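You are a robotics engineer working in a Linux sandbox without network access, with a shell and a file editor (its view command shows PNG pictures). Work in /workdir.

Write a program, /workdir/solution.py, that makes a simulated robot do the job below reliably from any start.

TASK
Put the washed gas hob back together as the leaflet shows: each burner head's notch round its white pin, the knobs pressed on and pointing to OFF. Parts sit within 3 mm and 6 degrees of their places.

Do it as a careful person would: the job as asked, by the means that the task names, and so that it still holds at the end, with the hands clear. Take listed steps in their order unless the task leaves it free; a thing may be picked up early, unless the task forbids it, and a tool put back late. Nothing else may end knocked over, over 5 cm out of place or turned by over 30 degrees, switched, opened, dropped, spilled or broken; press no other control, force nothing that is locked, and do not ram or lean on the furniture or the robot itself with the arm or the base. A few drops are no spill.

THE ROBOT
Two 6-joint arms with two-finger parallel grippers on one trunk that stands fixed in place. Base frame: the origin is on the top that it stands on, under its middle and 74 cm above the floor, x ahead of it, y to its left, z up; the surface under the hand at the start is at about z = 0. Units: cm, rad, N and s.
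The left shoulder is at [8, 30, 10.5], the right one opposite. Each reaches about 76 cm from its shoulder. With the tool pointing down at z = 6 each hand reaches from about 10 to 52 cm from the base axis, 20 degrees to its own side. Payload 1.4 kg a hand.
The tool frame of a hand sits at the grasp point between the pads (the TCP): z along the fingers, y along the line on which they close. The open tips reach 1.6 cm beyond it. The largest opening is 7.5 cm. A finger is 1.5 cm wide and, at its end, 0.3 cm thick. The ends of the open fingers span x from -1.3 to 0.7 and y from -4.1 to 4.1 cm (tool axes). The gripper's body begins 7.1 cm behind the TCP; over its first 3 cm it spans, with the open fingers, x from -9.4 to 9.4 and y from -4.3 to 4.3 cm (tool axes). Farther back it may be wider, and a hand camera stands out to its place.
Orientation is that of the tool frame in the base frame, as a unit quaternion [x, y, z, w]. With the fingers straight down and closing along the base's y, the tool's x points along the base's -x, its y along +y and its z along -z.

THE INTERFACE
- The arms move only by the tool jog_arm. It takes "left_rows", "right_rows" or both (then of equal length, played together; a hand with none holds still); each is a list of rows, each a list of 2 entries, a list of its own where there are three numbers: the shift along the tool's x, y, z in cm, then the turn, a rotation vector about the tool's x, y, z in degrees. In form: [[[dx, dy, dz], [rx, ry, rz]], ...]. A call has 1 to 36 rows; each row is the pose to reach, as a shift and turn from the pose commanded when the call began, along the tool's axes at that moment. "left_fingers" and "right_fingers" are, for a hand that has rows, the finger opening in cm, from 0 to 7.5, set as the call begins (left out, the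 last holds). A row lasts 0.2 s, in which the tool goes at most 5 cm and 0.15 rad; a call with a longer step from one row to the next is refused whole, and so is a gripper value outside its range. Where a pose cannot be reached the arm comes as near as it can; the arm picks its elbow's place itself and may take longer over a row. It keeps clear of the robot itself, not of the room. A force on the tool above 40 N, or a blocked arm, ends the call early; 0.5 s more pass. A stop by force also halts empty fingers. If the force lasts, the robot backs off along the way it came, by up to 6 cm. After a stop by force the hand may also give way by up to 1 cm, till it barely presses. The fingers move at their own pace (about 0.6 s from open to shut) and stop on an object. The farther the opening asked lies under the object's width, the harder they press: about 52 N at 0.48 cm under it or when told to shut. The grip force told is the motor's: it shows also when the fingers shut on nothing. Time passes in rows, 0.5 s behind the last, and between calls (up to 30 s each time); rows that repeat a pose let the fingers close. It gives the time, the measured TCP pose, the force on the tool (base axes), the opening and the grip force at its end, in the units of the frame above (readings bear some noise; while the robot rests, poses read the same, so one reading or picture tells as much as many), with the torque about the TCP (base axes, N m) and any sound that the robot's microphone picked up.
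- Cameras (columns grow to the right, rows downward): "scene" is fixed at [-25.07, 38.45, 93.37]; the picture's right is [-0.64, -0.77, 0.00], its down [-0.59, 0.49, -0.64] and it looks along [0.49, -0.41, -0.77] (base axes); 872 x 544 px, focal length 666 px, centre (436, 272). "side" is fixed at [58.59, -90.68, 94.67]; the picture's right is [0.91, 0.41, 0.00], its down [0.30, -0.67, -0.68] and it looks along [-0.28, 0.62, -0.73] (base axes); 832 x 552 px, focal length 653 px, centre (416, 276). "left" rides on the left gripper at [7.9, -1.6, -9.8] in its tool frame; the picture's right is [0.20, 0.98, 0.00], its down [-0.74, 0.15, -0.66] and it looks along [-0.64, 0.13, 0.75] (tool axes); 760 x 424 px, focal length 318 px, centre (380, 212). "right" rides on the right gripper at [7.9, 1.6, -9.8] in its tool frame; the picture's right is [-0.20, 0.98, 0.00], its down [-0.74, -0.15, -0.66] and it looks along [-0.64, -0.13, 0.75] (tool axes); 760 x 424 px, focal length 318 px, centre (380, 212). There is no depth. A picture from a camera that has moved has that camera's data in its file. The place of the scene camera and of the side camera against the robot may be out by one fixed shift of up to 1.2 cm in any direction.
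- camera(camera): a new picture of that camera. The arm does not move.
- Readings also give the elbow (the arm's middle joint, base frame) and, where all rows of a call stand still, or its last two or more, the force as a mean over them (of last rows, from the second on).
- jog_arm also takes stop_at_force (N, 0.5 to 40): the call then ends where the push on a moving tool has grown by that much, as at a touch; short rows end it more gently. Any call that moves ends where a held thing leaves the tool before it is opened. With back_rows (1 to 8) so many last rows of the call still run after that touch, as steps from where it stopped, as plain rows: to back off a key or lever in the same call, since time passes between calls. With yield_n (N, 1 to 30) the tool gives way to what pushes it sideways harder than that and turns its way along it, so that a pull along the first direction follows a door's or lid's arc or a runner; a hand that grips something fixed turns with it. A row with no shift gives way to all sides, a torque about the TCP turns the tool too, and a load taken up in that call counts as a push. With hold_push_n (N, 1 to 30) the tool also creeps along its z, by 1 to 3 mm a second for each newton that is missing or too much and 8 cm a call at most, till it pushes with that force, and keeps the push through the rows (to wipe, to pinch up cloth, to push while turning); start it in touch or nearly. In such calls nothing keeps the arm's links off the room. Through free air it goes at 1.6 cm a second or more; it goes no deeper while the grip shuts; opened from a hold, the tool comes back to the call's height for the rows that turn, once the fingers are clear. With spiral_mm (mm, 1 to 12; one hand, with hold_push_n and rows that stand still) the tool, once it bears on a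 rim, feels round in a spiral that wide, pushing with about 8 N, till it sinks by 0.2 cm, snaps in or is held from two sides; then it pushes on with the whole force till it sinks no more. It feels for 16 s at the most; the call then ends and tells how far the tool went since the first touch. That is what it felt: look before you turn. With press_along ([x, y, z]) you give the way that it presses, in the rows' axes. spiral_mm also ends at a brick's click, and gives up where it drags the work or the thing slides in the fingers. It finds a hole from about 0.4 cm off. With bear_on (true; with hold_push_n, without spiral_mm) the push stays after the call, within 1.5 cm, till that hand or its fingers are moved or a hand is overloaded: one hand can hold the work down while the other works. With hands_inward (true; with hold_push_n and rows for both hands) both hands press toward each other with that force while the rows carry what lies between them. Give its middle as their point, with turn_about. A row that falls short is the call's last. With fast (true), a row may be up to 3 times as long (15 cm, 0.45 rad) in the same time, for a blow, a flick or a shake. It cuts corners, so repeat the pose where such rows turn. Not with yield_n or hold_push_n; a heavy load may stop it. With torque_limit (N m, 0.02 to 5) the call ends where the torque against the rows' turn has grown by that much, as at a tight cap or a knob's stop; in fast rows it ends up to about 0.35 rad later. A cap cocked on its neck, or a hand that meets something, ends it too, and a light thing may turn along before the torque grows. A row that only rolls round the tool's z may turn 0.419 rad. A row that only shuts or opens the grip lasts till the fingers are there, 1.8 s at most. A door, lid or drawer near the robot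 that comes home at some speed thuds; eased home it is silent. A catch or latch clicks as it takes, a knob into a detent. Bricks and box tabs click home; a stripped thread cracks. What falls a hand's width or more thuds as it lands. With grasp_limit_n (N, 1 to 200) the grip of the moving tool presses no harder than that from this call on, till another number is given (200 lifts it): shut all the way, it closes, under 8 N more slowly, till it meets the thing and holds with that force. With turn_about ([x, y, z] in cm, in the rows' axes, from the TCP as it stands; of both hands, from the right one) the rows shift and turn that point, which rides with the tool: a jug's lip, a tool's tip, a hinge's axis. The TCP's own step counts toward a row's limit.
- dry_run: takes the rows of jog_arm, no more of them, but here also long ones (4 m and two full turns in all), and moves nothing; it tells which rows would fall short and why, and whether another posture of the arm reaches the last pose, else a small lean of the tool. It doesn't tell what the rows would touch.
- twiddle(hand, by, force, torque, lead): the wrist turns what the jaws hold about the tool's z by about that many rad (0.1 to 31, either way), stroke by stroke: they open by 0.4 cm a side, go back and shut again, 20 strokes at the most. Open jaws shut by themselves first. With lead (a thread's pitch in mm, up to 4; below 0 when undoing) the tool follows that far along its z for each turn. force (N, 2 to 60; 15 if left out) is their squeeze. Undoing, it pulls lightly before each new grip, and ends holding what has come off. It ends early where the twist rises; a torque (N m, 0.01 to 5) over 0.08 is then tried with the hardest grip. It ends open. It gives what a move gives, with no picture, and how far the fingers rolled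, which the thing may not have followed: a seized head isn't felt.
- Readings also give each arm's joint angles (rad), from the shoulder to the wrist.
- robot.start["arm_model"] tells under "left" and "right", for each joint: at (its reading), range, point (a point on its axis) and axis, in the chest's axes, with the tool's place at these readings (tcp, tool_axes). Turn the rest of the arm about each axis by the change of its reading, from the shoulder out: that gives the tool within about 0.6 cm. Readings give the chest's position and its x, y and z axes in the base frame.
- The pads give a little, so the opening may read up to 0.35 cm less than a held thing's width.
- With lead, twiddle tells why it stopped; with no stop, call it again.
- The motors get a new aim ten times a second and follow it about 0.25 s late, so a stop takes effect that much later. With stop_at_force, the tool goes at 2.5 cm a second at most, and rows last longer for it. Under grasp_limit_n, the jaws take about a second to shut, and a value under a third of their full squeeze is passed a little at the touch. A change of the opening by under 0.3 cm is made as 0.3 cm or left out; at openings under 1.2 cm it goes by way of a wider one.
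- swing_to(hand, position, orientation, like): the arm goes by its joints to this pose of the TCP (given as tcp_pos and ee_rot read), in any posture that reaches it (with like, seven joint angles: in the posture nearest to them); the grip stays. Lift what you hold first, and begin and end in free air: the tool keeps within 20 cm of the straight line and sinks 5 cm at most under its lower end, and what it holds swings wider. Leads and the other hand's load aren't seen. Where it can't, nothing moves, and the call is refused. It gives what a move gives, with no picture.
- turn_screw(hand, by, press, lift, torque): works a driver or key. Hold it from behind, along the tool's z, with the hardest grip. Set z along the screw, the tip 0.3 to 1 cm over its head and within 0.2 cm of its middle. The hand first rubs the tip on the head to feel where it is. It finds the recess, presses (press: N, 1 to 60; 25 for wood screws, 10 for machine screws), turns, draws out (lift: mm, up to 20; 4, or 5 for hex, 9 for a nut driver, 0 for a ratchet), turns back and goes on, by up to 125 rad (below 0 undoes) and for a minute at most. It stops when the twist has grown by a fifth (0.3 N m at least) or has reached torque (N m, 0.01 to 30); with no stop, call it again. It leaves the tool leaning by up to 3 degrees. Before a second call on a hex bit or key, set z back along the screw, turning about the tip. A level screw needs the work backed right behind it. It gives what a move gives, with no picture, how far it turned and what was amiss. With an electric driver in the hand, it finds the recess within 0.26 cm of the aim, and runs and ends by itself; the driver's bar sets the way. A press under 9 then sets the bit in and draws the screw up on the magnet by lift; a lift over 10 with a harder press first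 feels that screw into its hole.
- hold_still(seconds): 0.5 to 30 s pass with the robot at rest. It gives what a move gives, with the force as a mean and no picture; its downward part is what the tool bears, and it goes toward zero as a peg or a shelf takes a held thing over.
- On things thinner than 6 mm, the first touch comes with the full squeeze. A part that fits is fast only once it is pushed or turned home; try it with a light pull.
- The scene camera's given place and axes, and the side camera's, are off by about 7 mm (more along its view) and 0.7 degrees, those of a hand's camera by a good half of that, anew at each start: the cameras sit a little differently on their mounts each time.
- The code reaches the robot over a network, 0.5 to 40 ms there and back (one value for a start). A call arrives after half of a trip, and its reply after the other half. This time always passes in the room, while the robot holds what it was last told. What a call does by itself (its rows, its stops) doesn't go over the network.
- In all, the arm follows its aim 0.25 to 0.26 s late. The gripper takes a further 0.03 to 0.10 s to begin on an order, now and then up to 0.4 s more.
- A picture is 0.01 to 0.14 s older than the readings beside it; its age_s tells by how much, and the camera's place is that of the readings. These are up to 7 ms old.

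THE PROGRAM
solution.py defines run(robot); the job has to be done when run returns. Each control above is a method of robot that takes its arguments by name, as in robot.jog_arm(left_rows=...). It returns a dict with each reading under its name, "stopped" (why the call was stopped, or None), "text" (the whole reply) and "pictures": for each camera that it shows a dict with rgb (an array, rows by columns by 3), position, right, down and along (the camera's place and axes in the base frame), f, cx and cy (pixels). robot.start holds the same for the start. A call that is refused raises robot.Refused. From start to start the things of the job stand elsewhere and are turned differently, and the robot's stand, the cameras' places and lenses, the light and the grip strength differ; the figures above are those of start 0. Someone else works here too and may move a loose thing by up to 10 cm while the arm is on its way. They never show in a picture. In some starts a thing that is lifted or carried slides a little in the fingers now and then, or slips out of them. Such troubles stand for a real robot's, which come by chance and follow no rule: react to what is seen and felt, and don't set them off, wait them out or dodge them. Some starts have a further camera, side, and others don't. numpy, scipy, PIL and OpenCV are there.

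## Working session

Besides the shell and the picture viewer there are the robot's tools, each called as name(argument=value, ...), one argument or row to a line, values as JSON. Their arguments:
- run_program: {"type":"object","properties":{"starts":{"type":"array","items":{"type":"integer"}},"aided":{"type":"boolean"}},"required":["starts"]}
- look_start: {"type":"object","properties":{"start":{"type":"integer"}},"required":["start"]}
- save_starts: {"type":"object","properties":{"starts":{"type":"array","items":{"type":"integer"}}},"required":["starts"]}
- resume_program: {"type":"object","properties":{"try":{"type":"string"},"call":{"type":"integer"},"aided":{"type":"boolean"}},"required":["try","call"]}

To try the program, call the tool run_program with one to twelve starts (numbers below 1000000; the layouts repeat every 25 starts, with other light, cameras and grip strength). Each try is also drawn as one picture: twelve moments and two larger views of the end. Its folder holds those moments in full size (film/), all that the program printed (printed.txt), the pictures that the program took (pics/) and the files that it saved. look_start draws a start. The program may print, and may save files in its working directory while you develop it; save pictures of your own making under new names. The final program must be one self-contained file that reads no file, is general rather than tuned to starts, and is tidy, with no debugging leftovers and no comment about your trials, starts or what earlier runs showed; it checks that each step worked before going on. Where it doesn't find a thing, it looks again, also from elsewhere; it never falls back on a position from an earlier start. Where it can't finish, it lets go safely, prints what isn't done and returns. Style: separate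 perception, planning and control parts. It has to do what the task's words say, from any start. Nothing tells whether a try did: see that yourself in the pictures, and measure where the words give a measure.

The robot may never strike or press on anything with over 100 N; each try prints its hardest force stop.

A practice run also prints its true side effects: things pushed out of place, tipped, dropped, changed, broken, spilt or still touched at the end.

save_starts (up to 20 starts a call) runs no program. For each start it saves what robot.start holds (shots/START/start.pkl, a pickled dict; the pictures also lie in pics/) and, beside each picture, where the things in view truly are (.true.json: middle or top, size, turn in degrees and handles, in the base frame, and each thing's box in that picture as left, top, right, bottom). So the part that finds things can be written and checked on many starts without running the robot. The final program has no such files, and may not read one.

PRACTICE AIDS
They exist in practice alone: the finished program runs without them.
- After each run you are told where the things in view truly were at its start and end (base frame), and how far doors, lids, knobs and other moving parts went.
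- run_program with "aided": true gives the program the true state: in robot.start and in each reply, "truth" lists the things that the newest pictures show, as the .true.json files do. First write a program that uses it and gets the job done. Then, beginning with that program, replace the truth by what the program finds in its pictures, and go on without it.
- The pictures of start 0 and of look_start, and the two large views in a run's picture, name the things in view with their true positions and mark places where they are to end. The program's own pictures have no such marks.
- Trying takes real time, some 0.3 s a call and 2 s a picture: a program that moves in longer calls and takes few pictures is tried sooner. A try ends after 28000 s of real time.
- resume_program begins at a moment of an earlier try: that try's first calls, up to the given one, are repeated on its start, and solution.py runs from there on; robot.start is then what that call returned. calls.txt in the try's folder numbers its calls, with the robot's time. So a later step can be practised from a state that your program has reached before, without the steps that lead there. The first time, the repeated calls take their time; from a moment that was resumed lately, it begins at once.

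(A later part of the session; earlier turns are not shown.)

```bash
cd /workdir/dev; cat p5_map.py p6_scene.py
```

```text
# ======================================================================================
# Perception: where the things are, and how the cameras and arms err
# ======================================================================================


class Estimate:
    """A Kalman filter. Each owner (a thing, an arm or a fixed camera) has some numbers in it."""

    def __init__(self):
        self.mean, self.covariance, self.owners = np.zeros(0), np.zeros((0, 0)), []

    def index(self, owner):
        return np.flatnonzero([other == owner for other in self.owners])

    def of(self, owner):
        return self.mean[self.index(owner)]

    def forget(self, owner):
        keep = np.array([other != owner for other in self.owners], bool)
        self.mean, self.covariance = self.mean[keep], self.covariance[np.ix_(keep, keep)]
        self.owners = [other for other in self.owners if other != owner]

    def enter(self, owner, mean, spread):
        self.forget(owner)
        self.mean = np.r_[self.mean, mean]
        self.covariance = block_diag(self.covariance, np.diag(np.square(spread)))
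        self.owners += [owner] * len(spread)


class Thing:
    """The hob or a part. Its numbers in the estimate are x, y, z, two tilts and the yaw."""

    def __init__(self, estimate, kind):
        self.estimate, self.kind, self.shape = estimate, kind, kind.shape
        self.merit, self.examined = 0.0, False

    @staticmethod
    def place(v):
        return pose(v[:3], turn((v[3], v[4], 0)) @ turn((0, 0, v[5])))

    @property
    def pose(self):
        return self.place(self.estimate.of(self))

    def guess(self, T, across, yaw=rad(10), height=0.02, tilt=rad(0.2)):
        """Forgets what was known of its place: it is at T, give or take these spreads."""
        lean = turn_vector(T[:3, :3] @ turn((0, 0, -yaw_of(T))))
        self.estimate.enter(self, np.r_[T[:3, 3], lean[:2], yaw_of(T)],
                            [across, across, height, tilt, tilt, yaw if self.kind.period else 1e-3])
        return self


class Sighting:
    """A thing fitted to a view, within what the estimate allows.

    `riders` are shapes fixed to the thing, each with its pose on it; they are fitted along with it.
    `hiding` are shapes that may stand in the way, each with its pose in the camera's frame.
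    """

    GOOD = 0.74

    def __init__(self, view, thing, riders=(), hiding=(), tags=None, search=True):
        self.view, self.thing, estimate = view, thing, thing.estimate
        camera, own = estimate.index(view.owner), estimate.index(thing)
        self.index = np.r_[camera, own]
        mean = np.r_[estimate.mean[self.index], np.zeros(6)]

        def seen(v):
            return inv(view.place(v[:len(camera)]) @ from_twist(v[-6:])) @ thing.place(v[len(camera):-6])

        expected = seen(mean)
        slopes = np.array([twist(inv(expected) @ seen(mean + h)) for h in 1e-5 * np.eye(len(mean))]).T / 1e-5
        prior = block_diag(estimate.covariance[np.ix_(self.index, self.index)], np.diag(view.wobble ** 2))
        self.slopes, self.root = slopes[:, :-6], np.linalg.cholesky(slopes @ prior @ slopes.T)
        self.at = lambda x: expected @ from_twist(self.root @ x)
        group = [(thing.shape, np.eye(4))] + list(riders)
        self.targets = [self._target(member, group, list(hiding), tags) for member in group]
        self.fit = self._search() if search else Fit(self.targets, np.ones(6))
        self.seen, self.score, self.shown = self.at(self.fit.x), self.fit.score, self.fit.shown
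        self.surprise = norm(self.fit.x)

    def _target(self, member, group, hiding, tags):
        def others(x):
            return [(other[0], self.at(x) @ other[1]) for other in group if other is not member] + hiding

        return Target(self.view, member[0], lambda x: self.at(x) @ member[1], others, tags)

    def _search(self):
        """Fits from the expected pose and then from others, each first shifted about in the picture."""
        draws, fits = np.random.default_rng(0).normal(size=(12, 6)), []
        for start in np.r_[np.zeros((1, 6)), draws]:
            edges = [target.edges(start) for target in self.targets]
            if sum(len(e.at) for e in edges) < 8:
                return Fit(self.targets, np.ones(6), start, reaches=(2,)) if not fits else max(fits, key=Fit.merit)
            at = [np.concatenate([e.project(target.seen(start + h)) for target, e in zip(self.targets, edges)])
                  for h in np.r_[np.zeros((1, 6)), 0.01 * np.eye(6)]]
            moves = (np.array(at[1:]) - at[0]) / 0.01
            shifts = moves.mean(1)
            warp = np.sqrt(np.square(moves - shifts[:, None]).sum((0, 2)).mean())
            shift = best_shift(edges, np.clip(3 * np.linalg.norm(shifts, 2), 4, 90) + norm(start @ shifts))
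            start = start + shifts @ np.linalg.solve(shifts.T @ shifts + np.eye(2), shift)
            fits.append(Fit(self.targets, np.ones(6), start, (9, 6, 4, 3, 2, 2) if warp > 3 else (5, 3, 2, 2)))
            if fits[-1].score > self.GOOD or len(fits) > warp:
                break
        return max(fits, key=Fit.merit)

    def agreement(self, *tags):
        """How well the thing's edges of these tags are borne out."""
        edges = self.fit.edges[0]
        chosen = edges.tagged(*tags)
        return edges.agreement()[chosen].sum() / (chosen.sum() + 1)

    def merit(self):
        return self.score + self.agreement("mark", "notch") / 4

    def accept(self):
        """Lets the estimate learn from this sighting."""
        estimate = self.thing.estimate
        gain = np.linalg.solve(self.root, self.slopes @ estimate.covariance[self.index]).T
        estimate.mean = estimate.mean + gain @ self.fit.x
        estimate.covariance = estimate.covariance + gain @ (self.fit.covariance - np.eye(6)) @ gain.T

    @property
    def resolution(self):
        """Pixels to the cm."""
        return self.view.f / self.seen[2, 3]

    def tone(self):
        """The colour of the thing's top, as a share of that of its surroundings."""
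        kind, around = self.thing.kind, np.linspace(0, 2 * np.pi, 40, endpoint=False)
        radius, z = kind.face
        colours = []
        for r, height in ((radius, z), (kind.radius + 1.6, 0)):
            points = apply(self.seen, np.c_[r * np.cos(around), r * np.sin(around), 0 * around + height])
            points = points[self.view.in_sight(points)]
            if not len(points):
                return np.ones(3)
            colours.append(np.median(self.view.read(self.view.pixels(points), self.view.rgb), axis=0) + 1)
        return colours[0] / colours[1]

    @property
    def pose(self):
        """The thing's pose as this camera has it; the arm that took the picture errs alike nearby."""
        return self.view.place(self.thing.estimate.of(self.view.owner)) @ self.seen


class Plan:
    """A view laid flat on level planes, to search them for outlines."""

    def __init__(self, view, camera, cell, reach=85):
        self.view, self.camera, self.cell = view, camera, cell
        xs, ys = np.arange(-30, reach, 2.0), np.arange(-reach - 20, reach + 21, 2.0)
        coarse = np.stack(np.meshgrid(xs, ys, [2.0], indexing="ij"), -1)[:, :, 0]
        sight = coarse - camera[:3, 3]
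        usable = view.in_sight(apply(inv(camera), coarse.reshape(-1, 3))).reshape(coarse.shape[:2])
        usable &= -sight[..., 2] > 0.28 * norm(sight)
        self.grid = np.zeros((0, 0, 2))
        if usable.any():
            low, high = coarse[usable].min(0)[:2] - 8, coarse[usable].max(0)[:2] + 8
            self.grid = np.stack(np.meshgrid(*(np.arange(a, b, cell) for a, b in zip(low, high)), indexing="ij"), -1)
            self.grid = self.grid.astype(np.float32)
            blur = 0.35 * cell * view.f / np.quantile(norm(sight[usable]), 0.2)
            self.image = cv2.GaussianBlur(np.log(view.grey + 30), (0, 0), max(blur, 0.4))

    def edges(self, z, faint):
        """Direction towards the brighter side, and strength from 0 to 1, of the edges on the plane at z."""
        points = apply(inv(self.camera), np.dstack([self.grid, np.full(self.grid.shape[:2], z)]))
        pixels = self.view.pixels(points)
        level = cv2.GaussianBlur(self.view.read(pixels, self.image), (0, 0), 0.6)
        gx, gy = (cv2.Sobel(level, cv2.CV_32F, *d, ksize=3) / 4 for d in ((0, 1), (1, 0)))
        size = np.hypot(gx, gy) + 1e-6
        return gx / size, gy / size, np.minimum(size / faint, 1) * (self.view.inside(pixels) & (points[..., 2] > 1))

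    @staticmethod
    def facing(edges, angle, signed):
        gx, gy, strength = edges
        match = gx * np.float32(np.cos(angle)) + gy * np.float32(np.sin(angle))
        match = np.square(np.square(np.square(np.maximum(match, 0) if signed else match)))
        return cv2.dilate((match * strength).astype(np.float32), cv2.getStructuringElement(cv2.MORPH_CROSS, (3, 3)))

    def fetch(self, layer, offset):
        """For each cell, the layer's value at that offset from it."""
        i, j = np.round(np.divide(offset, self.cell))
        return cv2.warpAffine(layer, np.float32([[1, 0, -j], [0, 1, -i]]), layer.shape[::-1], flags=cv2.INTER_NEAREST)

    def circles(self, circles, signed, level=0.0):
        """For each cell, how well it is the middle of circles (radius, z of near half, z of far half, bright side)."""
        total, count = 0, 24
        away = self.grid - self.camera[:2, 3].astype(np.float32)
        for radius, near, far, bright in circles:
            edges = [self.edges(level + z, 0.2 if signed else 0.1) for z in (near, far)]
            for a in np.arange(count) * 2 * np.pi / count:
                out = np.array([np.cos(a), np.sin(a)], np.float32)
                halves = [self.fetch(self.facing(e, a + np.pi * (bright < 0), signed), radius * out) for e in edges]
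                total = total + np.where(away @ out < -radius, *halves)
        return total / (count * len(circles))

    def peaks(self, scores, least, most):
        top = (scores >= cv2.dilate(scores, np.ones((11, 11), np.uint8))) & (scores > least)
        found = sorted(zip(scores[top].tolist(), self.grid[top].tolist()), reverse=True)
        return found[:most]

    def hobs(self):
        """The likeliest poses of the hob, the best first."""
        if not self.grid.size:
            return []
        edges = self.edges(HOB_TOP, 0.1)
        burners = [self.circles([*HOB.circles, (1.9 if size == "large" else 1.3, CUP_TOP, CUP_TOP, 1),
                                 (1.4 if size == "large" else 0.8, CUP_TOP, CUP_TOP, 1)], False, HOB_TOP) for size in BURNERS]
        found = []
        for yaw in rad(np.arange(-90, 91, 2.0)):
            axes, total = turn((0, 0, yaw))[:2, :2], 0
            for k in (0, 1):
                layer = self.facing(edges, yaw + k * np.pi / 2, False)
                along = np.linspace(-0.95, 0.95, 16)[:, None] * HOB_HALF[1 - k] * axes[:, 1 - k]
                side = sum(self.fetch(layer, offset) for offset in along) / 16
                total = total + sum(self.fetch(side, sign * HOB_HALF[k] * axes[:, k]) for sign in (1, -1))
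            total = total + 2 * sum(self.fetch(layer, axes @ at) for layer, at in zip(burners, BURNERS.values()))
            found += [(score, *at, yaw) for score, at in self.peaks(total, 1.0, 2)]
        distinct = []
        for _, x, y, yaw in sorted(found, reverse=True):
            if all(np.hypot(x - T[0, 3], y - T[1, 3]) + 20 * abs(yaw - yaw_of(T)) > 3 for T in distinct):
                distinct.append(flat(x, y, HOB_TOP, yaw))
        return distinct[:5]


def likely_turns(view, kind, seen, hiding=()):
    """The turns about its own axis that lay a part's details best on the picture."""
    step = rad({"head": 2, "support": 5, "knob": 10}[kind.family])
    angles = np.arange(0, kind.period - 1e-6, step)
    scores = []
    for angle in angles:
        agreement = Edges(view, kind.shape, seen @ flat(0, 0, 0, angle), hiding, TURNED_TAGS).measure(3).agreement(1.5)
        scores.append(agreement.sum() / (len(agreement) + 3))
    scores = np.array(scores)
    peaks = np.flatnonzero((scores >= np.roll(scores, 1)) & (scores >= np.roll(scores, -1)))
    return angles[peaks[np.argsort(-scores[peaks])[:3]]]


def examine(view, thing, T, hiding=(), **spreads):
    """Fits a part that is about at T and turned anyhow. Returns the sighting that its guess is left at."""
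    kind = thing.kind
    sighting = Sighting(view, thing.guess(T, 3.0, **spreads), hiding=hiding, tags=ROUND_TAGS, search=False)
    if not kind.period or sighting.score < 0.3 or kind.family == "head" and sighting.resolution < SHARP:
        return sighting
    options = [sighting.pose @ flat(0, 0, 0, angle) for angle in likely_turns(view, kind, sighting.seen, hiding)]
    trials = [Sighting(view, thing.guess(option, 3.0, **spreads), hiding=hiding, search=False) for option in options]
    best = int(np.argmax([trial.merit() for trial in trials]))
    thing.guess(options[best], 3.0, **spreads)
    return trials[best]


class HandView(View):
    """A picture of a hand's camera, which is placed by the arm's joints."""

    def __init__(self, picture, hand):
        super().__init__(picture)
        self.owner, self.wobble = hand.side, np.r_[[0.08] * 3, [rad(0.25)] * 3]
        self.arm, self.q, self.mount, self.opening = hand.nominal, hand.q, hand.mount, hand.opening

    def place(self, errors):
        return self.arm.erring(errors).tool(self.q) @ self.mount

    def fingers(self, mount):
        return [(shape, inv(mount) @ pose((0, sign * self.opening / 2, 0))) for sign, shape in FINGERS.items()]


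def fit_mount(views):
    """Where a hand's camera truly sits in the tool's frame, from the outlines of the fingers; None if they don't show."""
    told = views[0].mount

    def target(view, k):
        return Target(view.pinned(told), view.fingers(told)[k][0], lambda x: view.fingers(told @ from_twist(x))[k][1])

    targets = [target(view, k) for view in views for k in (0, 1)]
    for each in targets:
        each.view.blockers = []
    fits = [Fit(targets, [0.4] * 3 + [rad(0.3)] * 3, (*start, 0, 0, 0, 0), (10, 6, 3, 2, 2))
            for start in itertools.product((-0.4, 0, 0.4), repeat=2)]
    best = max(fits, key=lambda fit: fit.score)
    return told @ from_twist(best.x) if best.score > 0.6 else None


def measure(view, kind, expected, across, tilt, yaw, hiding=()):
    """Fits a part that is about at `expected` in the camera's frame, give or take these spreads."""
    pinned, turned = view.pinned(inv(expected)), (0, 1, -1) if kind.family == "head" else (0,)
    pitch = kind.shape.slots[1] - kind.shape.slots[0] if kind.family == "head" else 0
    trials = [Sighting(pinned, Thing(Estimate(), kind).guess(flat(0, 0, 0, k * pitch), across, yaw, across, tilt), hiding=hiding)
              for k in turned]
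    return max(trials, key=Sighting.merit)


def plausible(sighting):
    """Whether what was fitted looks like that kind of part, in outline and in colour."""
    kind, tone = sighting.thing.kind, sighting.tone()
    low, high = {"head": (0.42, 1.5), "ring": (0, 0.8)}.get(kind.family, (0, 0.55))
    return (sighting.score > (0.66 if sighting.resolution < 15 else 0.5) and sighting.shown > 0.4 and low < tone.mean() < high and tone.max() < 1.4 * tone.min()
            and (kind is not KNOB or sighting.agreement("mark") > 0.3))


class Scene:
    """All that is known of the table: the hob, the parts that lie about and the parts that are in place."""

    def __init__(self):
        self.estimate, self.hands = Estimate(), {}
        self.hob, self.loose, self.placed = None, [], []

    def add_hand(self, hand):
        self.hands[hand.side] = hand
        self.estimate.enter(hand.side, np.zeros(9), np.r_[rad([0.6, 0.8, 0.8, 3, 2.5, 2.5]), 1.2, 1.0, 0.4])

    def arm(self, hand):
        return hand.nominal.erring(self.estimate.of(hand.side))

    def camera(self, view):
        return view.place(self.estimate.of(view.owner))

    def view(self, name, picture):
        if name in self.hands:
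            view = HandView(picture, self.hands[name])
            view.blockers = view.fingers(view.mount) + [(PALM, inv(view.mount))]
        else:
            view = View(picture)
            view.owner = name
            if not len(self.estimate.index(name)):
                self.estimate.enter(name, np.zeros(6), [0.9, 0.9, 1.1] + [rad(0.6)] * 3)
        world = inv(self.camera(view))
        view.blockers += [(MAST, world)]
        view.blockers += [(self.arm(hand).body(hand.q, whole=side != name), world) for side, hand in self.hands.items()]
        return view

    def things(self, without=None):
        """The shapes on the table with their poses."""
        things = [(part.shape, part.pose) for part in self.loose if part is not without]
        if self.hob and without is not self.hob:
            things += [(HOB.shape, self.hob.pose)] + [(shape, self.hob.pose @ T) for shape, T in self.placed]
        return things

    def hiding(self, view, without=None):
        """What may hide something in a view, with poses in the camera's frame."""
        world, hand = inv(self.camera(view)), self.hands.get(view.owner)
        things = [(shape, world @ T) for shape, T in self.things(without)]
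        return things + ([(hand.load.shape, inv(view.mount) @ hand.held)] if hand and hand.load else [])

    def find_hob(self, view):
        for T in Plan(view, self.camera(view), 0.4).hobs():
            hob = Thing(self.estimate, HOB).guess(T, 3.0, rad(4))
            sighting = Sighting(view, hob, search=view.owner in self.hands)
            if sighting.score > 0.68 and sighting.shown > 0.4 and sighting.agreement("cup") > 0.6:
                sighting.accept()
                self.hob = hob
                return
            self.estimate.forget(hob)

    def sight_hob(self, view, hiding=()):
        """Finds the hob in a view, learning from it how that camera errs. None if it doesn't show well."""
        sighting = Sighting(view, self.hob, self.placed, self.hiding(view, self.hob) + list(hiding))
        if sighting.score < 0.58 or sighting.fit.count < 50 or sighting.surprise > 7:
            return None
        sighting.accept()
        return sighting

    def on_table(self, points):
        """Which of these points are where a loose part can lie: not under the hob, in the leaflet or beyond the wall."""
        x, y, _ = apply(inv(self.hob.pose), points).T
        return (x < WALL_AT - 1) & ((x < -HOB_HALF[0] - 1) | (np.abs(y) > HOB_HALF[1] + 1))

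    def search(self, view, kinds):
        """Looks for parts of these kinds all over a view and adds them to the loose ones."""
        camera = self.camera(view)
        plan, hiding = Plan(view, camera, 0.25), self.hiding(view)[len(self.loose):]
        for kind in kinds if plan.grid.size else ():
            peaks = plan.peaks(plan.circles(kind.circles, kind.shape.dark), 0.55, 40)
            spots = np.array([(*at, kind.height / 2) for _, at in peaks]).reshape(-1, 3)
            for at in spots[self.on_table(spots) & view.in_sight(apply(inv(camera), spots), hiding)][:5]:
                part = Thing(self.estimate, kind)
                sighting = examine(view, part, flat(*at[:2]), hiding)
                self.estimate.forget(part)
                if plausible(sighting):
                    self._note(part, sighting)

    def _note(self, part, sighting):
        """Keeps a find, unless a better one has its place."""
        T = sighting.pose
        part.merit = sighting.score * min(1, sighting.shown / 0.8) ** 0.5 - 0.5 / sighting.resolution
        rivals = [other for other in self.loose
                  if norm((other.pose - T)[:2, 3]) < 0.7 * (other.kind.radius + part.kind.radius)]
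        if all(part.merit > other.merit for other in rivals):
            for other in rivals:
                self.remove(other)
            self.loose.append(part.guess(flat(*T[:2, 3], 0, yaw_of(T)), 1.0))

    def remove(self, part):
        self.loose.remove(part)
        self.estimate.forget(part)

    def parts(self, kind, merit=0.0):
        return sorted((part for part in self.loose if part.kind is kind and part.merit > merit), key=lambda part: -part.merit)

    def sight_part(self, view, part):
        """Finds a loose part from close by, where it was or near it. None if it isn't there."""
        hiding, before = self.hiding(view, part), part.pose
        sighting = Sighting(view, part, hiding=hiding) if part.examined else None
        if not (sighting and plausible(sighting) and sighting.surprise < 4.5):
            sighting = Sighting(view, part.guess(before, 1.0), hiding=hiding, tags=ROUND_TAGS)
            sighting = examine(view, part, flat(*sighting.pose[:2, 3]), hiding)
            if not plausible(sighting):
                part.guess(before, 1.0)
                return None
        sighting.accept()
        part.merit, part.examined = max(part.merit, sighting.score), part.examined or sighting.resolution >= SHARP
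        return sighting

    def sight_load(self, view):
        """The pose in the tool's frame of the part that the view's hand holds, or None if it isn't there."""
        hand = self.hands[view.owner]
        for across, angle in ((0.15, rad(2.5)), (0.5, rad(12))):
            sighting = measure(view, hand.load, inv(view.mount) @ hand.held, across, angle, angle)
            if sighting.score > 0.35:
                return view.mount @ sighting.seen
        return None

    def is_bare(self, view, at, radius):
        """Whether the view shows bare table all over this circle; None if it doesn't show the circle."""
        grid = np.stack(np.meshgrid(*[np.arange(-radius, radius, 0.4)] * 2, [0.0]), -1)[:, :, 0]
        within = norm(grid) < radius
        points = apply(inv(self.camera(view)), grid + (*at[:2], 0))
        if view.in_sight(points[within], self.hiding(view)).mean() < 0.97 or view.f / points[..., 2].max() < 3:
            return None
        colours = np.log(view.read(view.pixels(points), view.rgb) + 30)
        detail = cv2.GaussianBlur(colours, (0, 0), 0.8) - cv2.GaussianBlur(colours, (0, 0), 3)
        return np.abs(detail[within]).max() < 0.1 and np.ptp(np.median(colours[within], axis=0)) < 0.35
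```

```bash
cd /workdir/dev; cat p7_plan.py p8_control.py
```

```text
# ======================================================================================
# Planning: clearances, paths, grasps and places to look from
# ======================================================================================

LEAFLET, BACKDROP = (Shape([Block([(x, y, z) for y in ends for x, z in ((12.5, -5), (36, -5), (36, 22), (29, 22))])])
                     for ends in ((-31, 29), (-150, 150)))
WALL = Shape([Block.box((WALL_AT, 60), (-150, 150), (-5, 90)), Block.box((WALL_AT - 2.3, 60), (-150, 150), (9, 13))])
TALLEST = 6.3


def finger_spheres(opening):
    """Spheres (x, y, z, radius) in the tool's frame that outline both fingers."""
    levels, rows = np.array(FINGER_LEVELS[::-1]), []
    for z in (FINGER_TIP - 0.13, 0.2, -1.4, -3.3, -5.3):
        back, front, outer = (np.interp(z, levels[:, 0], levels[:, k]) for k in (1, 2, 4))
        rows += [(x, sign * (opening / 2 + outer - 0.13), z, 0.13)
                 for x in np.linspace(back + 0.13, front - 0.13, 3) for sign in (1, -1)]
    return np.array(rows)


def load_spheres(kind, held):
    """Spheres in the tool's frame that outline a held part."""
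    a = np.linspace(0, 2 * np.pi, 16, endpoint=False)
    low = {"head": HEAD_BOTTOM, "cap": CAP_BOTTOM}.get(kind.family, 0)
    rings = ((kind.radius, low), (kind.radius, kind.height), (kind.radius / 2, 0))
    points = np.concatenate([np.c_[r * np.cos(a), r * np.sin(a), 0 * a + z] for r, z in rings])
    return np.c_[apply(held, points), np.zeros(len(points))]


class Planner:
    """Plans for one arm among obstacles, each a shape with its pose."""

    PALM_SPHERES = np.array([(x, y, -9.4, 3.0) for x in (-7, -2) for y in (-3.5, 0, 3.5)]
                            + [(8.5, 1.2, -10.8, 3.1), (8.5, -1.2, -10.8, 3.1), (4, 0, -13, 2.4)])
    # The robot refuses poses in which these come too close to its own base, upper arm or mast.
    GUARDS = np.array([(0, 3.9, 0.6, 0.8), (0, -3.9, 0.6, 0.8), (-3, 4.4, -5.5, 3.9), (-3, -4.4, -5.5, 3.9),
                       (-4.4, 0, -10, 8.3), (8.5, 2, -11.8, 2.1), (8.5, -2, -11.8, 2.1)])
    MAST_GUARDS = [Rod((0, 0, 0), (0, 0, 3), 5.45), Rod((0, 0, 4), (-6.5, 0, 34), 1.2)]
    MARGIN = 2.0

    def __init__(self, arm, obstacles, opening=7.5, load=None):
        self.arm, self.obstacles = arm, obstacles
        self.spheres = np.r_[finger_spheres(opening), self.PALM_SPHERES]
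        self.load = np.zeros((0, 4)) if load is None else load_spheres(*load)

    @staticmethod
    def carried(T, spheres):
        return T[..., None, :3, 3] + spheres[:, :3] @ np.swapaxes(T[..., :3, :3], -1, -2)

    def distance(self, points):
        """From each point to the nearest obstacle or the table."""
        return np.min([points[..., 2]] + [shape.distance(T, points) for shape, T in self.obstacles], axis=0)

    def clearances(self, q):
        """How far the arm and its load stay from the obstacles, from the table and from the robot itself."""
        T, (shoulder, elbow, _, _), _ = self.arm.chain(q)
        spheres = np.r_[self.spheres, self.load]
        links = [(a + s * (b - a), radius) for a, b, radius in self.arm.links(q) for s in (0.5, 1)]
        points = np.concatenate([self.carried(T, spheres), np.stack([p for p, _ in links], -2)], -2)
        radii = np.r_[spheres[:, 3], [radius for _, radius in links]]
        guards = np.r_[self.GUARDS, self.load - (0, 0, 0, 1.0)]
        near, upper = self.carried(T, guards), (elbow - shoulder)[..., None, :]
        along = np.clip(((near - shoulder[..., None, :]) * upper).sum(-1) / self.arm.UPPER[2] ** 2, 0, 1)
        own = [norm(near - shoulder[..., None, :] - along[..., None] * upper) - 3.9]
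        own += [rod.distance(near) for rod in [Rod(self.arm.base, self.arm.base + 8 * UP, 6.1)] + self.MAST_GUARDS]
        return ((self.distance(points) - radii).min(-1), (points[..., 2] - radii).min(-1),
                (np.min(own, axis=0) - guards[:, 3]).min(-1))

    def rate(self, T, least=0.12):
        """What it costs to hold the tool at these poses: more the tighter it gets, and inf if it can't be done."""
        q, stretch = self.arm.solve(T)
        room = self.arm.room(q)
        able = (stretch > 0.7) & (room > 0.06)
        cost = np.full(able.shape, np.inf)
        if able.any():
            clear, height, own = self.clearances(q[able])
            clear = np.where(clear < height - 1e-6, clear, np.maximum(clear, 3))
            soft = 2 * np.exp(-clear / 0.6) + 2 * np.exp(-own / 1.0) + 2 * np.exp(-room[able] / 0.1)
            soft += 3 * np.exp(-stretch[able] / 2.5) + 0.05 * np.square(q[able][:, 4:]).sum(1)
            cost[able] = np.where((clear > least) & (height > 0.05) & (own > -1.2), soft, np.inf)
        return cost

    def _vias(self, start, goal):
        """Raised postures at the start's azimuth, at the goal's and halfway, each with what it costs."""
        groups = []
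        for like in (start, goal, (start + goal) / 2):
            group = []
            for out, up in itertools.product((12, 18, 24, 30, 36), (21, 25, 29, 33, 38)):
                shoulder, elbow, stretch = self.arm.bend(out, up)
                pitch = like[1:4].sum() - shoulder - elbow
                q = np.r_[like[0], shoulder, elbow, min(pitch, self.arm.high[3] - 0.1), like[4:]]
                if stretch > 2 and self.arm.room(q) > 0.05:
                    group.append((q, 0.02 * up + 2 * (pitch - q[3])))
            groups.append(group)
        return groups

    def path(self, start, goal):
        """Postures to pass through in straight joint moves, or None. It keeps low, yet above whatever may lie about."""
        ends = np.array([start, goal])
        tips, (clear, height, own) = self.arm.tool(ends)[:, :3, 3], self.clearances(ends)
        checked = {}

        def free(a, b):
            key = (a.tobytes(), b.tobytes())
            if key not in checked:
                q = np.linspace(a, b, int(np.abs(b - a).max() / 0.035) + 2)
                offsets = self.arm.tool(q)[:, None, :3, 3] - tips
                away, aside = norm(offsets), np.maximum(norm(offsets[..., :2]) - 3, 0)
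                needs = (np.minimum(self.MARGIN, (clear - 0.2 + 0.15 * away).min(1)),
                         np.minimum(TALLEST + 1, (height - 0.5 + 0.35 * aside).min(1)),
                         np.minimum(1.2, (own - 0.3 + 0.1 * away).min(1)))
                checked[key] = all(np.all(have >= need) for have, need in zip(self.clearances(q), needs))
            return checked[key]

        near, far, middle = self._vias(start, goal)
        routes = [[]] + [[via] for via in near + far + middle] + [[a, b] for a in near for b in far]

        def cost(route):
            steps = np.diff([start] + [q for q, _ in route] + [goal], axis=0)
            return norm(steps * (1, 1, 1, 0.4, 0.3, 0.2)).sum() + sum(extra for _, extra in route)

        for route in sorted(routes, key=cost):
            postures = [start] + [q for q, _ in route] + [goal]
            legs = list(zip(postures, postures[1:]))
            if all(free(*leg) for leg in [legs[0], legs[-1]] + legs):
                return postures[1:]
        return None

    def lookouts(self):
        """Postures from which the hand's camera overlooks the table."""
        grid = itertools.product(range(-135, 136, 15), (17, 23, 30, 37, 45), (12, 17, 24), (-15, 0, 15, 30), range(-90, 91, 45))
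        azimuth, out, z, lean, aside = np.array(list(grid), float).T
        at = self.arm.base + np.c_[out * np.cos(rad(azimuth)), out * np.sin(rad(azimuth)), z]
        q, stretch = self.arm.solve(poses(at, tool_axes(rad(azimuth + aside), rad(lean))))
        q = q[(stretch > 3) & (self.arm.room(q) > 0.12)]
        clear, height, own = self.clearances(q)
        return q[(clear > 3.5) & (height > TALLEST + 3) & (own > 2)]


def prospect(cameras, points):
    """How well each of these hand camera poses shows each point, from 0 to 1, fingers allowed for."""
    sight = points - cameras[:, None, :3, 3]
    right, down, along = np.moveaxis(sight @ cameras[:, :3, :3], -1, 0)
    framed = (np.abs(right) < along) & (down > -0.58 * along) & (down < 0.55 * along)
    framed &= (down < 0.03 * along) | (np.abs(right) > 0.6 * along)
    return framed * np.clip((-sight[..., 2] / norm(sight) - 0.35) / 0.3, 0, 1) * np.minimum(1, 30 / norm(sight))


class Hold:
    """A way to hold a part: the tool's pose in the part's frame, and what speaks against it.

    The fingers shut across `heading` on the upright line through `at`, and reach down to the height `tip`.
    """

    def __init__(self, at, heading, lean, tip, width, opening, cost):
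        axes = tool_axes(heading, rad(lean))
        corners = np.array([(x, 0, FINGER_TIP) for x in FINGER_LEVELS[0][1:3]]) @ axes.T
        contact = axes @ (0.07 + 0.35 * np.clip(lean / 20, -1, 1), 0, FINGER_TIP)
        self.tool = pose((at[0] - contact[0], at[1] - contact[1], tip - corners[:, 2].min()), axes)
        self.width, self.opening, self.cost = width, opening, cost + ((lean - 5) / 28) ** 2


def holds(kind):
    """All ways to hold a kind of part. The dearer ones open less, or take it higher, for where there is little room."""
    leans, family, R = range(-30, 41, 5), kind.family, kind.radius
    if family == "ring":
        return [Hold((0, side * (R - 0.12)), 0, lean, 0.55, 0.24, 2.2, 0) for side in (1, -1) for lean in leans]
    if family == "cap":
        return [Hold((0, 0), 0, lean, 0.55, 2 * R, min(7.5, 2 * R + gap), cost)
                for gap, cost in ((2, 0), (0.9, 1.5)) for lean in leans]
    if family == "head":
        return [Hold((0, 0), rad(180 + aside + back), lean, tip, 2 * R, min(7.5, 2 * R + gap),
                     cost + (aside / 70) ** 2 + back / 180)
                for gap, tip, cost in ((2, 1.35, 0), (0.9, 1.75, 2)) for aside in range(-56, 57, 8) for back in (0, 180)
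                for lean in leans]
    if family == "knob":
        ways = ((0, 1.7, 3.1, 0), (0, 2.0, 2.1, 1.5), (0.7, 2.0, 2.1, 3), (-0.7, 2.0, 2.1, 3))
        return ([Hold((along, 0), heading, lean, tip, 1.1, opening, cost)
                 for along, tip, opening, cost in ways for heading in (0, np.pi) for lean in leans]
                + [Hold((0, 0), rad(heading), lean, 0.4, 3.45, 5.2, 3) for heading in range(0, 360, 15) for lean in leans])
    return [Hold((out, 0), rad(back + askew), lean, 4.9, 0.73, 2.8, (out - 3.2) / 2 + abs(askew) / 4 + (back == 0) / 4)
            for out in (3.2, 5.2) for back in (0, 180) for askew in (0, -12, 12, -24, 24) for lean in range(-25, 61, 5)]


def symmetries(kind):
    """The turns about its axis that leave a part as it is."""
    return poses(np.zeros(3), turns(2, np.arange(0, 2 * np.pi - 1e-6, kind.period or rad(10))))


HOLDS = {kind: holds(kind) for kind in KINDS}


def rate_holds(arm, obstacles, kind, T, rise, chosen=None):
    """For each hold of a part at T: the least cost of it there and `rise` above, and the part's pose that gives it."""
    options, frames = HOLDS[kind], T @ symmetries(kind)
    chosen = np.ones(len(options), bool) if chosen is None else chosen
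    costs = np.full((len(options), len(frames)), np.inf)
    for opening in {hold.opening for hold in options}:
        rows = np.flatnonzero(chosen & [hold.opening == opening for hold in options])
        if len(rows):
            planner = Planner(arm, obstacles, opening)
            tools = frames @ np.array([options[i].tool for i in rows])[:, None]
            raised = poses(tools[..., :3, 3] + rise * UP, tools[..., :3, :3])
            costs[rows] = planner.rate(tools) + planner.rate(raised)
    return costs.min(1), frames[costs.argmin(1)]




class Seat:
    """A part's place on the hob. The part is let down in stages, with a look at each of the `levels` above it."""

    def __init__(self, name, kind, at, z, yaw, levels):
        self.name, self.kind, self.pose, self.levels = name, kind, flat(*at, z, rad(yaw)), levels


STEPS = [[Seat(f"the {size} burner's spill ring", RING, at, 0, 0, (4.4, 1.0)) for size, at in BURNERS.items()],
         *([Seat(f"the {size} burner head", HEADS[size], at, CUP_TOP - HEAD_BOTTOM, 180, (2.6, 1.5))] for size, at in BURNERS.items()),
         *([Seat(f"the {size} burner cap", CAPS[size], at, 3.07, 0, (2.0, 0.95))] for size, at in BURNERS.items()),
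         [Seat(f"the {size} burner's pan support", SUPPORT, at, 0, 45, (5.8, 2.2)) for size, at in BURNERS.items()],
         [Seat(f"the {side} knob", KNOB, at, 0, 0, (2.8, 1.75)) for side, at in zip(("left", "right"), SPINDLES)]]
PICK_RISE = 4.0


def parked(hand):
    """The posture in which an arm waits, drawn in and turned outwards."""
    return np.array([rad(40) * np.sign(hand.nominal.base[1]), -0.7, 0.62, 1.35, 0, 0])


def obstacles(scene, hand, without=None):
    """What a hand has to keep clear of while the other arm waits."""
    waiting = [(scene.arm(other).body(parked(other)), np.eye(4)) for other in scene.hands.values() if other is not hand]
    return scene.things(without) + waiting + [(LEAFLET, scene.hob.pose), (WALL, scene.hob.pose), (MAST, np.eye(4))]


def planner_for(scene, hand, opening=None, without=None):
    load = (hand.load, hand.held) if hand.load else None
    return Planner(scene.arm(hand), obstacles(scene, hand, without), hand.opening if opening is None else opening, load)


def outlooks(scene, hand):
    """Postures from which a hand overlooks the table, and its camera's poses there."""
    arm = scene.arm(hand)
    postures = Planner(arm, obstacles(scene, hand) + [(BACKDROP, scene.hob.pose)]).lookouts()
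    return postures, arm.tool(postures) @ hand.mount


def exposure(scene, camera, part):
    """The share of a part's rim that nothing known hides from a camera."""
    a = np.linspace(0, 2 * np.pi, 12, endpoint=False)
    rays = apply(part.pose, np.c_[np.cos(a), np.sin(a), 0 * a] * part.kind.radius + 0.3 * UP) - camera[:3, 3]
    return np.all([shape.entry(T, camera[:3, 3], rays) > 1 for shape, T in scene.things(part)], axis=0).mean()


def close_looks(scene, part, busy):
    """Hands and postures to look at a part from close by, the best first. `busy` is the hand last in use."""
    heading, lean, short, z = np.array(list(itertools.product(rad(range(0, 360, 20)), rad(range(-20, 41, 10)),
                                                              (0, 3.5), (9, 11.5)))).T
    at = part.pose[:3, 3] + np.c_[-short * np.cos(heading), -short * np.sin(heading), z]
    tools, options = poses(at, tool_axes(heading, lean)), []
    for hand in scene.hands.values():
        planner, cameras = planner_for(scene, hand, 7.5), tools @ hand.mount
        postures = planner.arm.solve(tools)[0]
        costs = planner.rate(tools, least=1.5) + (hand is not busy) + 0.15 * norm(postures - hand.q) + 0.3 * z
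        costs[prospect(cameras, part.pose[None, :3, 3])[:, 0] < 0.9] = np.inf
        options += [(costs[i] + 6 * (1 - exposure(scene, cameras[i], part)), hand, postures[i])
                    for i in np.argsort(costs)[:25] if np.isfinite(costs[i])]
    return [option[1:] for option in sorted(options, key=lambda option: option[0])]


class Grasp:
    """A plan to take a part that lies at `origin` with a hold, and to bring it to `goal`."""

    def __init__(self, hand, hold, origin, goal, cost):
        self.hand, self.hold, self.origin, self.goal, self.cost = hand, hold, origin, goal, cost


class Ratings:
    """What all holds of a part cost for a hand, with the part at one place."""

    def __init__(self, scene, hand, part, T, rise, chosen=None):
        self.hand, self.holds = hand, HOLDS[part.kind]
        self.costs, self.frames = rate_holds(scene.arm(hand), obstacles(scene, hand, part), part.kind, T, rise, chosen)
        self.able = np.isfinite(self.costs)

    def best(self, count):
        """Marks the cheapest holds."""
        costs = self.costs + [hold.cost for hold in self.holds]
        return self.able & (costs <= np.sort(costs)[count])

    def towards(self, there, failed=()):
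        """The best grasp from here to there. Tool poses like those that have `failed` cost more."""
        costs = self.costs + there.costs + [hold.cost for hold in self.holds]
        tools = self.frames @ np.array([hold.tool for hold in self.holds])
        for hand, T in failed:
            if hand is self.hand:
                costs += 3 * np.exp(-np.square((tools - T)[:, :3] * (3, 3, 3, 0.4)).sum((1, 2)))
        i = costs.argmin()
        return Grasp(self.hand, self.holds[i], self.frames[i], there.frames[i], costs[i])


def plan_direct(scene, part, seats, busy, failed):
    """The best grasp that brings a part straight to one of the seats, and that seat."""
    options = []
    for hand in scene.hands.values():
        here = Ratings(scene, hand, part, part.pose, PICK_RISE)
        for seat in seats:
            there = Ratings(scene, hand, part, scene.hob.pose @ seat.pose, seat.levels[0], here.able)
            options.append((here.towards(there, failed), seat))
    return min(options, key=lambda option: option[0].cost + 0.4 * (option[0].hand is not busy))


def plan_relays(scene, part, seat, failed):
    """Grasps that bring a part to a spot on the table from which it can go to its seat, each with the cost of both."""
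    kind, hands = part.kind, list(scene.hands.values())
    takes = [Ratings(scene, hand, part, part.pose, PICK_RISE) for hand in hands]
    sets = [Ratings(scene, hand, part, scene.hob.pose @ seat.pose, seat.levels[0]) for hand in hands]
    first, last = (min(ratings, key=lambda each: each.costs.min()) for ratings in (takes, sets))
    spots = np.array(list(itertools.product(np.arange(14, 50, 3.0), np.arange(-60, 61, 3.0), [0.5])))
    room = np.min([shape.distance(T, spots) for shape, T in obstacles(scene, first.hand, part)], axis=0) - kind.radius
    strain = sum(np.square((norm(spots - each.hand.nominal.base) - 31) / 10) for each in (first, last))
    rank = np.where(room > 2.5, strain + 6 / np.maximum(room, 1) + norm(spots - part.pose[:3, 3]) / 30, np.inf)
    for _ in range(8):
        if np.isinf(rank.min()):
            return
        spot = spots[rank.argmin()]
        rank[norm(spots - spot) < 7] = np.inf
        options = []
        for yaw in np.arange(0, kind.period or 1e-3, rad(30)):
            T = flat(*spot[:2], 0, yaw)
            there = first.towards(Ratings(scene, first.hand, part, T, PICK_RISE, first.best(60)), failed)
            onward = Ratings(scene, last.hand, part, T, PICK_RISE, last.best(60)).towards(last)
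            options.append((there, there.cost + onward.cost))
        grasp, cost = min(options, key=lambda option: option[1])
        if np.isfinite(cost):
            yield grasp, cost


def like(kind, T, planned):
    """The pose T of a part, turned by a symmetry of the part to be as near as can be to the planned one."""
    extra = yaw_of(inv(planned) @ T)
    return T @ flat(0, 0, 0, (wrap(extra, kind.period) if kind.period else 0) - extra)
# ======================================================================================
# Control: one arm with soft joints
# ======================================================================================


class Mishap(Exception):
    """Something went otherwise than planned; the step can be tried again."""


class Hand:
    """Drives one arm by its joints.

    Friction makes the joints stop some millimetres short of their command. In fine moves the command therefore
    swings by DITHER, which keeps the joints loose and hardly moves the fingers. What the joints then still miss
    by, as under a load, is learned as their bias.
    """

    DITHER = np.array([13, -30, 24, -17, -12, 18]) / 1000
    STEP, TURN, FADE = 4.0, 0.14, 14

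    def __init__(self, robot, side):
        self.robot, self.side, self.nominal = robot, side, Arm(robot.start, side)
        self.note(robot.start)
        self.told_mount = inv(self.nominal.tool(self.q)) @ View(robot.start["pictures"][side]).told
        self.mount, self.aim, self.bias = self.told_mount, None, np.zeros(6)
        self.load, self.held = None, None

    def note(self, reply):
        """Takes the readings. The tool's place is given more finely than the joints, so it refines them."""
        self.q = self.nominal.joints(reply[self.side + "_joint angles"])
        self.refine(pose(reply[self.side + "_tcp_pos"], self.nominal.tool(self.q)[:3, :3]))
        self.opening, self.force = reply[self.side + "_gripper_width"], np.array(reply[self.side + "_contact_force"])
        return reply

    def refine(self, tool):
        q = self.nominal.solve(tool)[0]
        if np.abs(q - self.q).max() < 0.03:
            self.q = q

    def picture(self):
        picture = self.robot.camera(camera=self.side)["pictures"][self.side]
        self.refine(View(picture).told @ inv(self.told_mount))
        return picture

    def sync(self):
        """Commands the pose that the arm has, so that it is known again from where rows count."""
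        self.aim = self.q + self.bias
        T = self.nominal.tool(self.aim)
        try:
            self.note(self.robot.swing_to(hand=self.side, position=T[:3, 3].tolist(), like=self.nominal.reading(self.aim).tolist(),
                                          orientation=Rotation.from_matrix(T[:3, :3]).as_quat().tolist()))
        except self.robot.Refused:
            pass

    def commanded(self):
        """The posture that the arm was last sent to."""
        if self.aim is None:
            self.sync()
        return self.aim - self.bias

    def _rows(self, aims):
        """The aims as rows. Their turns go on past a half turn rather than jump."""
        rows, turned = [], np.zeros(3)
        for T in inv(self.nominal.tool(self.aim)) @ self.nominal.tool(aims):
            short = turn_vector(T)
            turned = min(short, short - 2 * np.pi * unit(short), key=lambda way: norm(way - turned))
            rows.append([T[:3, 3].tolist(), np.degrees(turned).tolist()])
        return rows

    def play(self, postures, fingers=None):
        """One call of rows. A call that is stopped leaves the command unknown."""
        aims = np.clip(postures + self.bias, self.nominal.low + 0.004, self.nominal.high - 0.004)
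        orders = {self.side + "_rows": self._rows(aims)}
        if fingers is not None:
            orders[self.side + "_fingers"] = float(fingers)
        reply = self.note(self.robot.jog_arm(**orders))
        self.aim = aims[-1]
        if reply["stopped"]:
            self.aim = None
            raise Mishap(f"the {self.side} arm was stopped: {reply['stopped']}")

    def follow(self, postures, speed=1.0, fingers=None):
        """Moves through the postures in straight joint moves, easing in and out."""
        postures = [self.commanded(), *postures]
        fine = np.concatenate([np.linspace(a, b, int(np.abs(b - a).max() / 0.02) + 2) for a, b in zip(postures, postures[1:])])
        T = self.nominal.tool(fine)
        turned = Rotation.from_matrix(np.swapaxes(T[:-1, :3, :3], 1, 2) @ T[1:, :3, :3]).magnitude()
        way = np.r_[0, np.cumsum(np.maximum(norm(np.diff(T[:, :3, 3], axis=0)) / self.STEP, turned / self.TURN) / speed + 1e-9)]
        count = int(np.ceil(way[-1])) + (2 if way[-1] > 0.7 else 0)
        steps = np.minimum(1, np.minimum(np.arange(count) + 1, count - np.arange(count)) / 3 + 0.17)
        marks = np.cumsum(steps) / steps.sum() * way[-1]
        rows = np.stack([np.interp(marks, way, column) for column in fine.T], 1)
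        for chunk in np.array_split(rows, -(-count // 20)):
            self.play(chunk, fingers)
            fingers = None

    def can_follow(self, postures):
        """Asks the robot whether it would let the arm pass through the postures."""
        way = np.concatenate([np.linspace(a, b, 9)[1:] for a, b in zip([self.commanded(), *postures], postures)])
        try:
            return "fall short" not in self.robot.dry_run(**{self.side + "_rows": self._rows(way)})["text"]
        except self.robot.Refused:
            return True

    def line(self, arm, goal, step):
        """Postures that take the tool to the goal in a straight line."""
        T = arm.tool(self.commanded())
        way = twist(inv(T) @ goal)
        count = int(max(norm(way[:3]) / step, norm(way[3:]) / 0.04)) + 1
        postures, stretch = arm.solve(np.array([T @ from_twist(way * (k + 1) / count) for k in range(count)]))
        if stretch.min() < 0.05 or arm.room(postures).min() < 0:
            raise Mishap(f"the {self.side} arm can't reach there")
        return postures

    def shake(self, postures):
        """Plays the postures with the dither, which fades out at the last of them."""
        rows = np.r_[postures, [postures[-1]] * self.FADE]
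        swing = np.r_[0.6, np.ones(len(postures) - 1), np.linspace(1, 0, self.FADE)] * (-1) ** np.arange(len(rows))
        for chunk in np.array_split(rows + swing[:, None] * self.DITHER, -(-len(rows) // 36)):
            self.play(chunk)

    def glide(self, arm, goal):
        """Moves the tool slowly and exactly to a goal in free air."""
        postures = self.line(arm, goal, 0.35)
        self.shake(postures)
        if (arm.tool(self.q) - goal)[2, 3] < 0.3:
            self.bias = np.clip(self.bias + 0.6 * (postures[-1] - self.q), -0.025, 0.025)

    def grip(self, opening):
        self.play(np.array([self.commanded()] * 2), opening)
```

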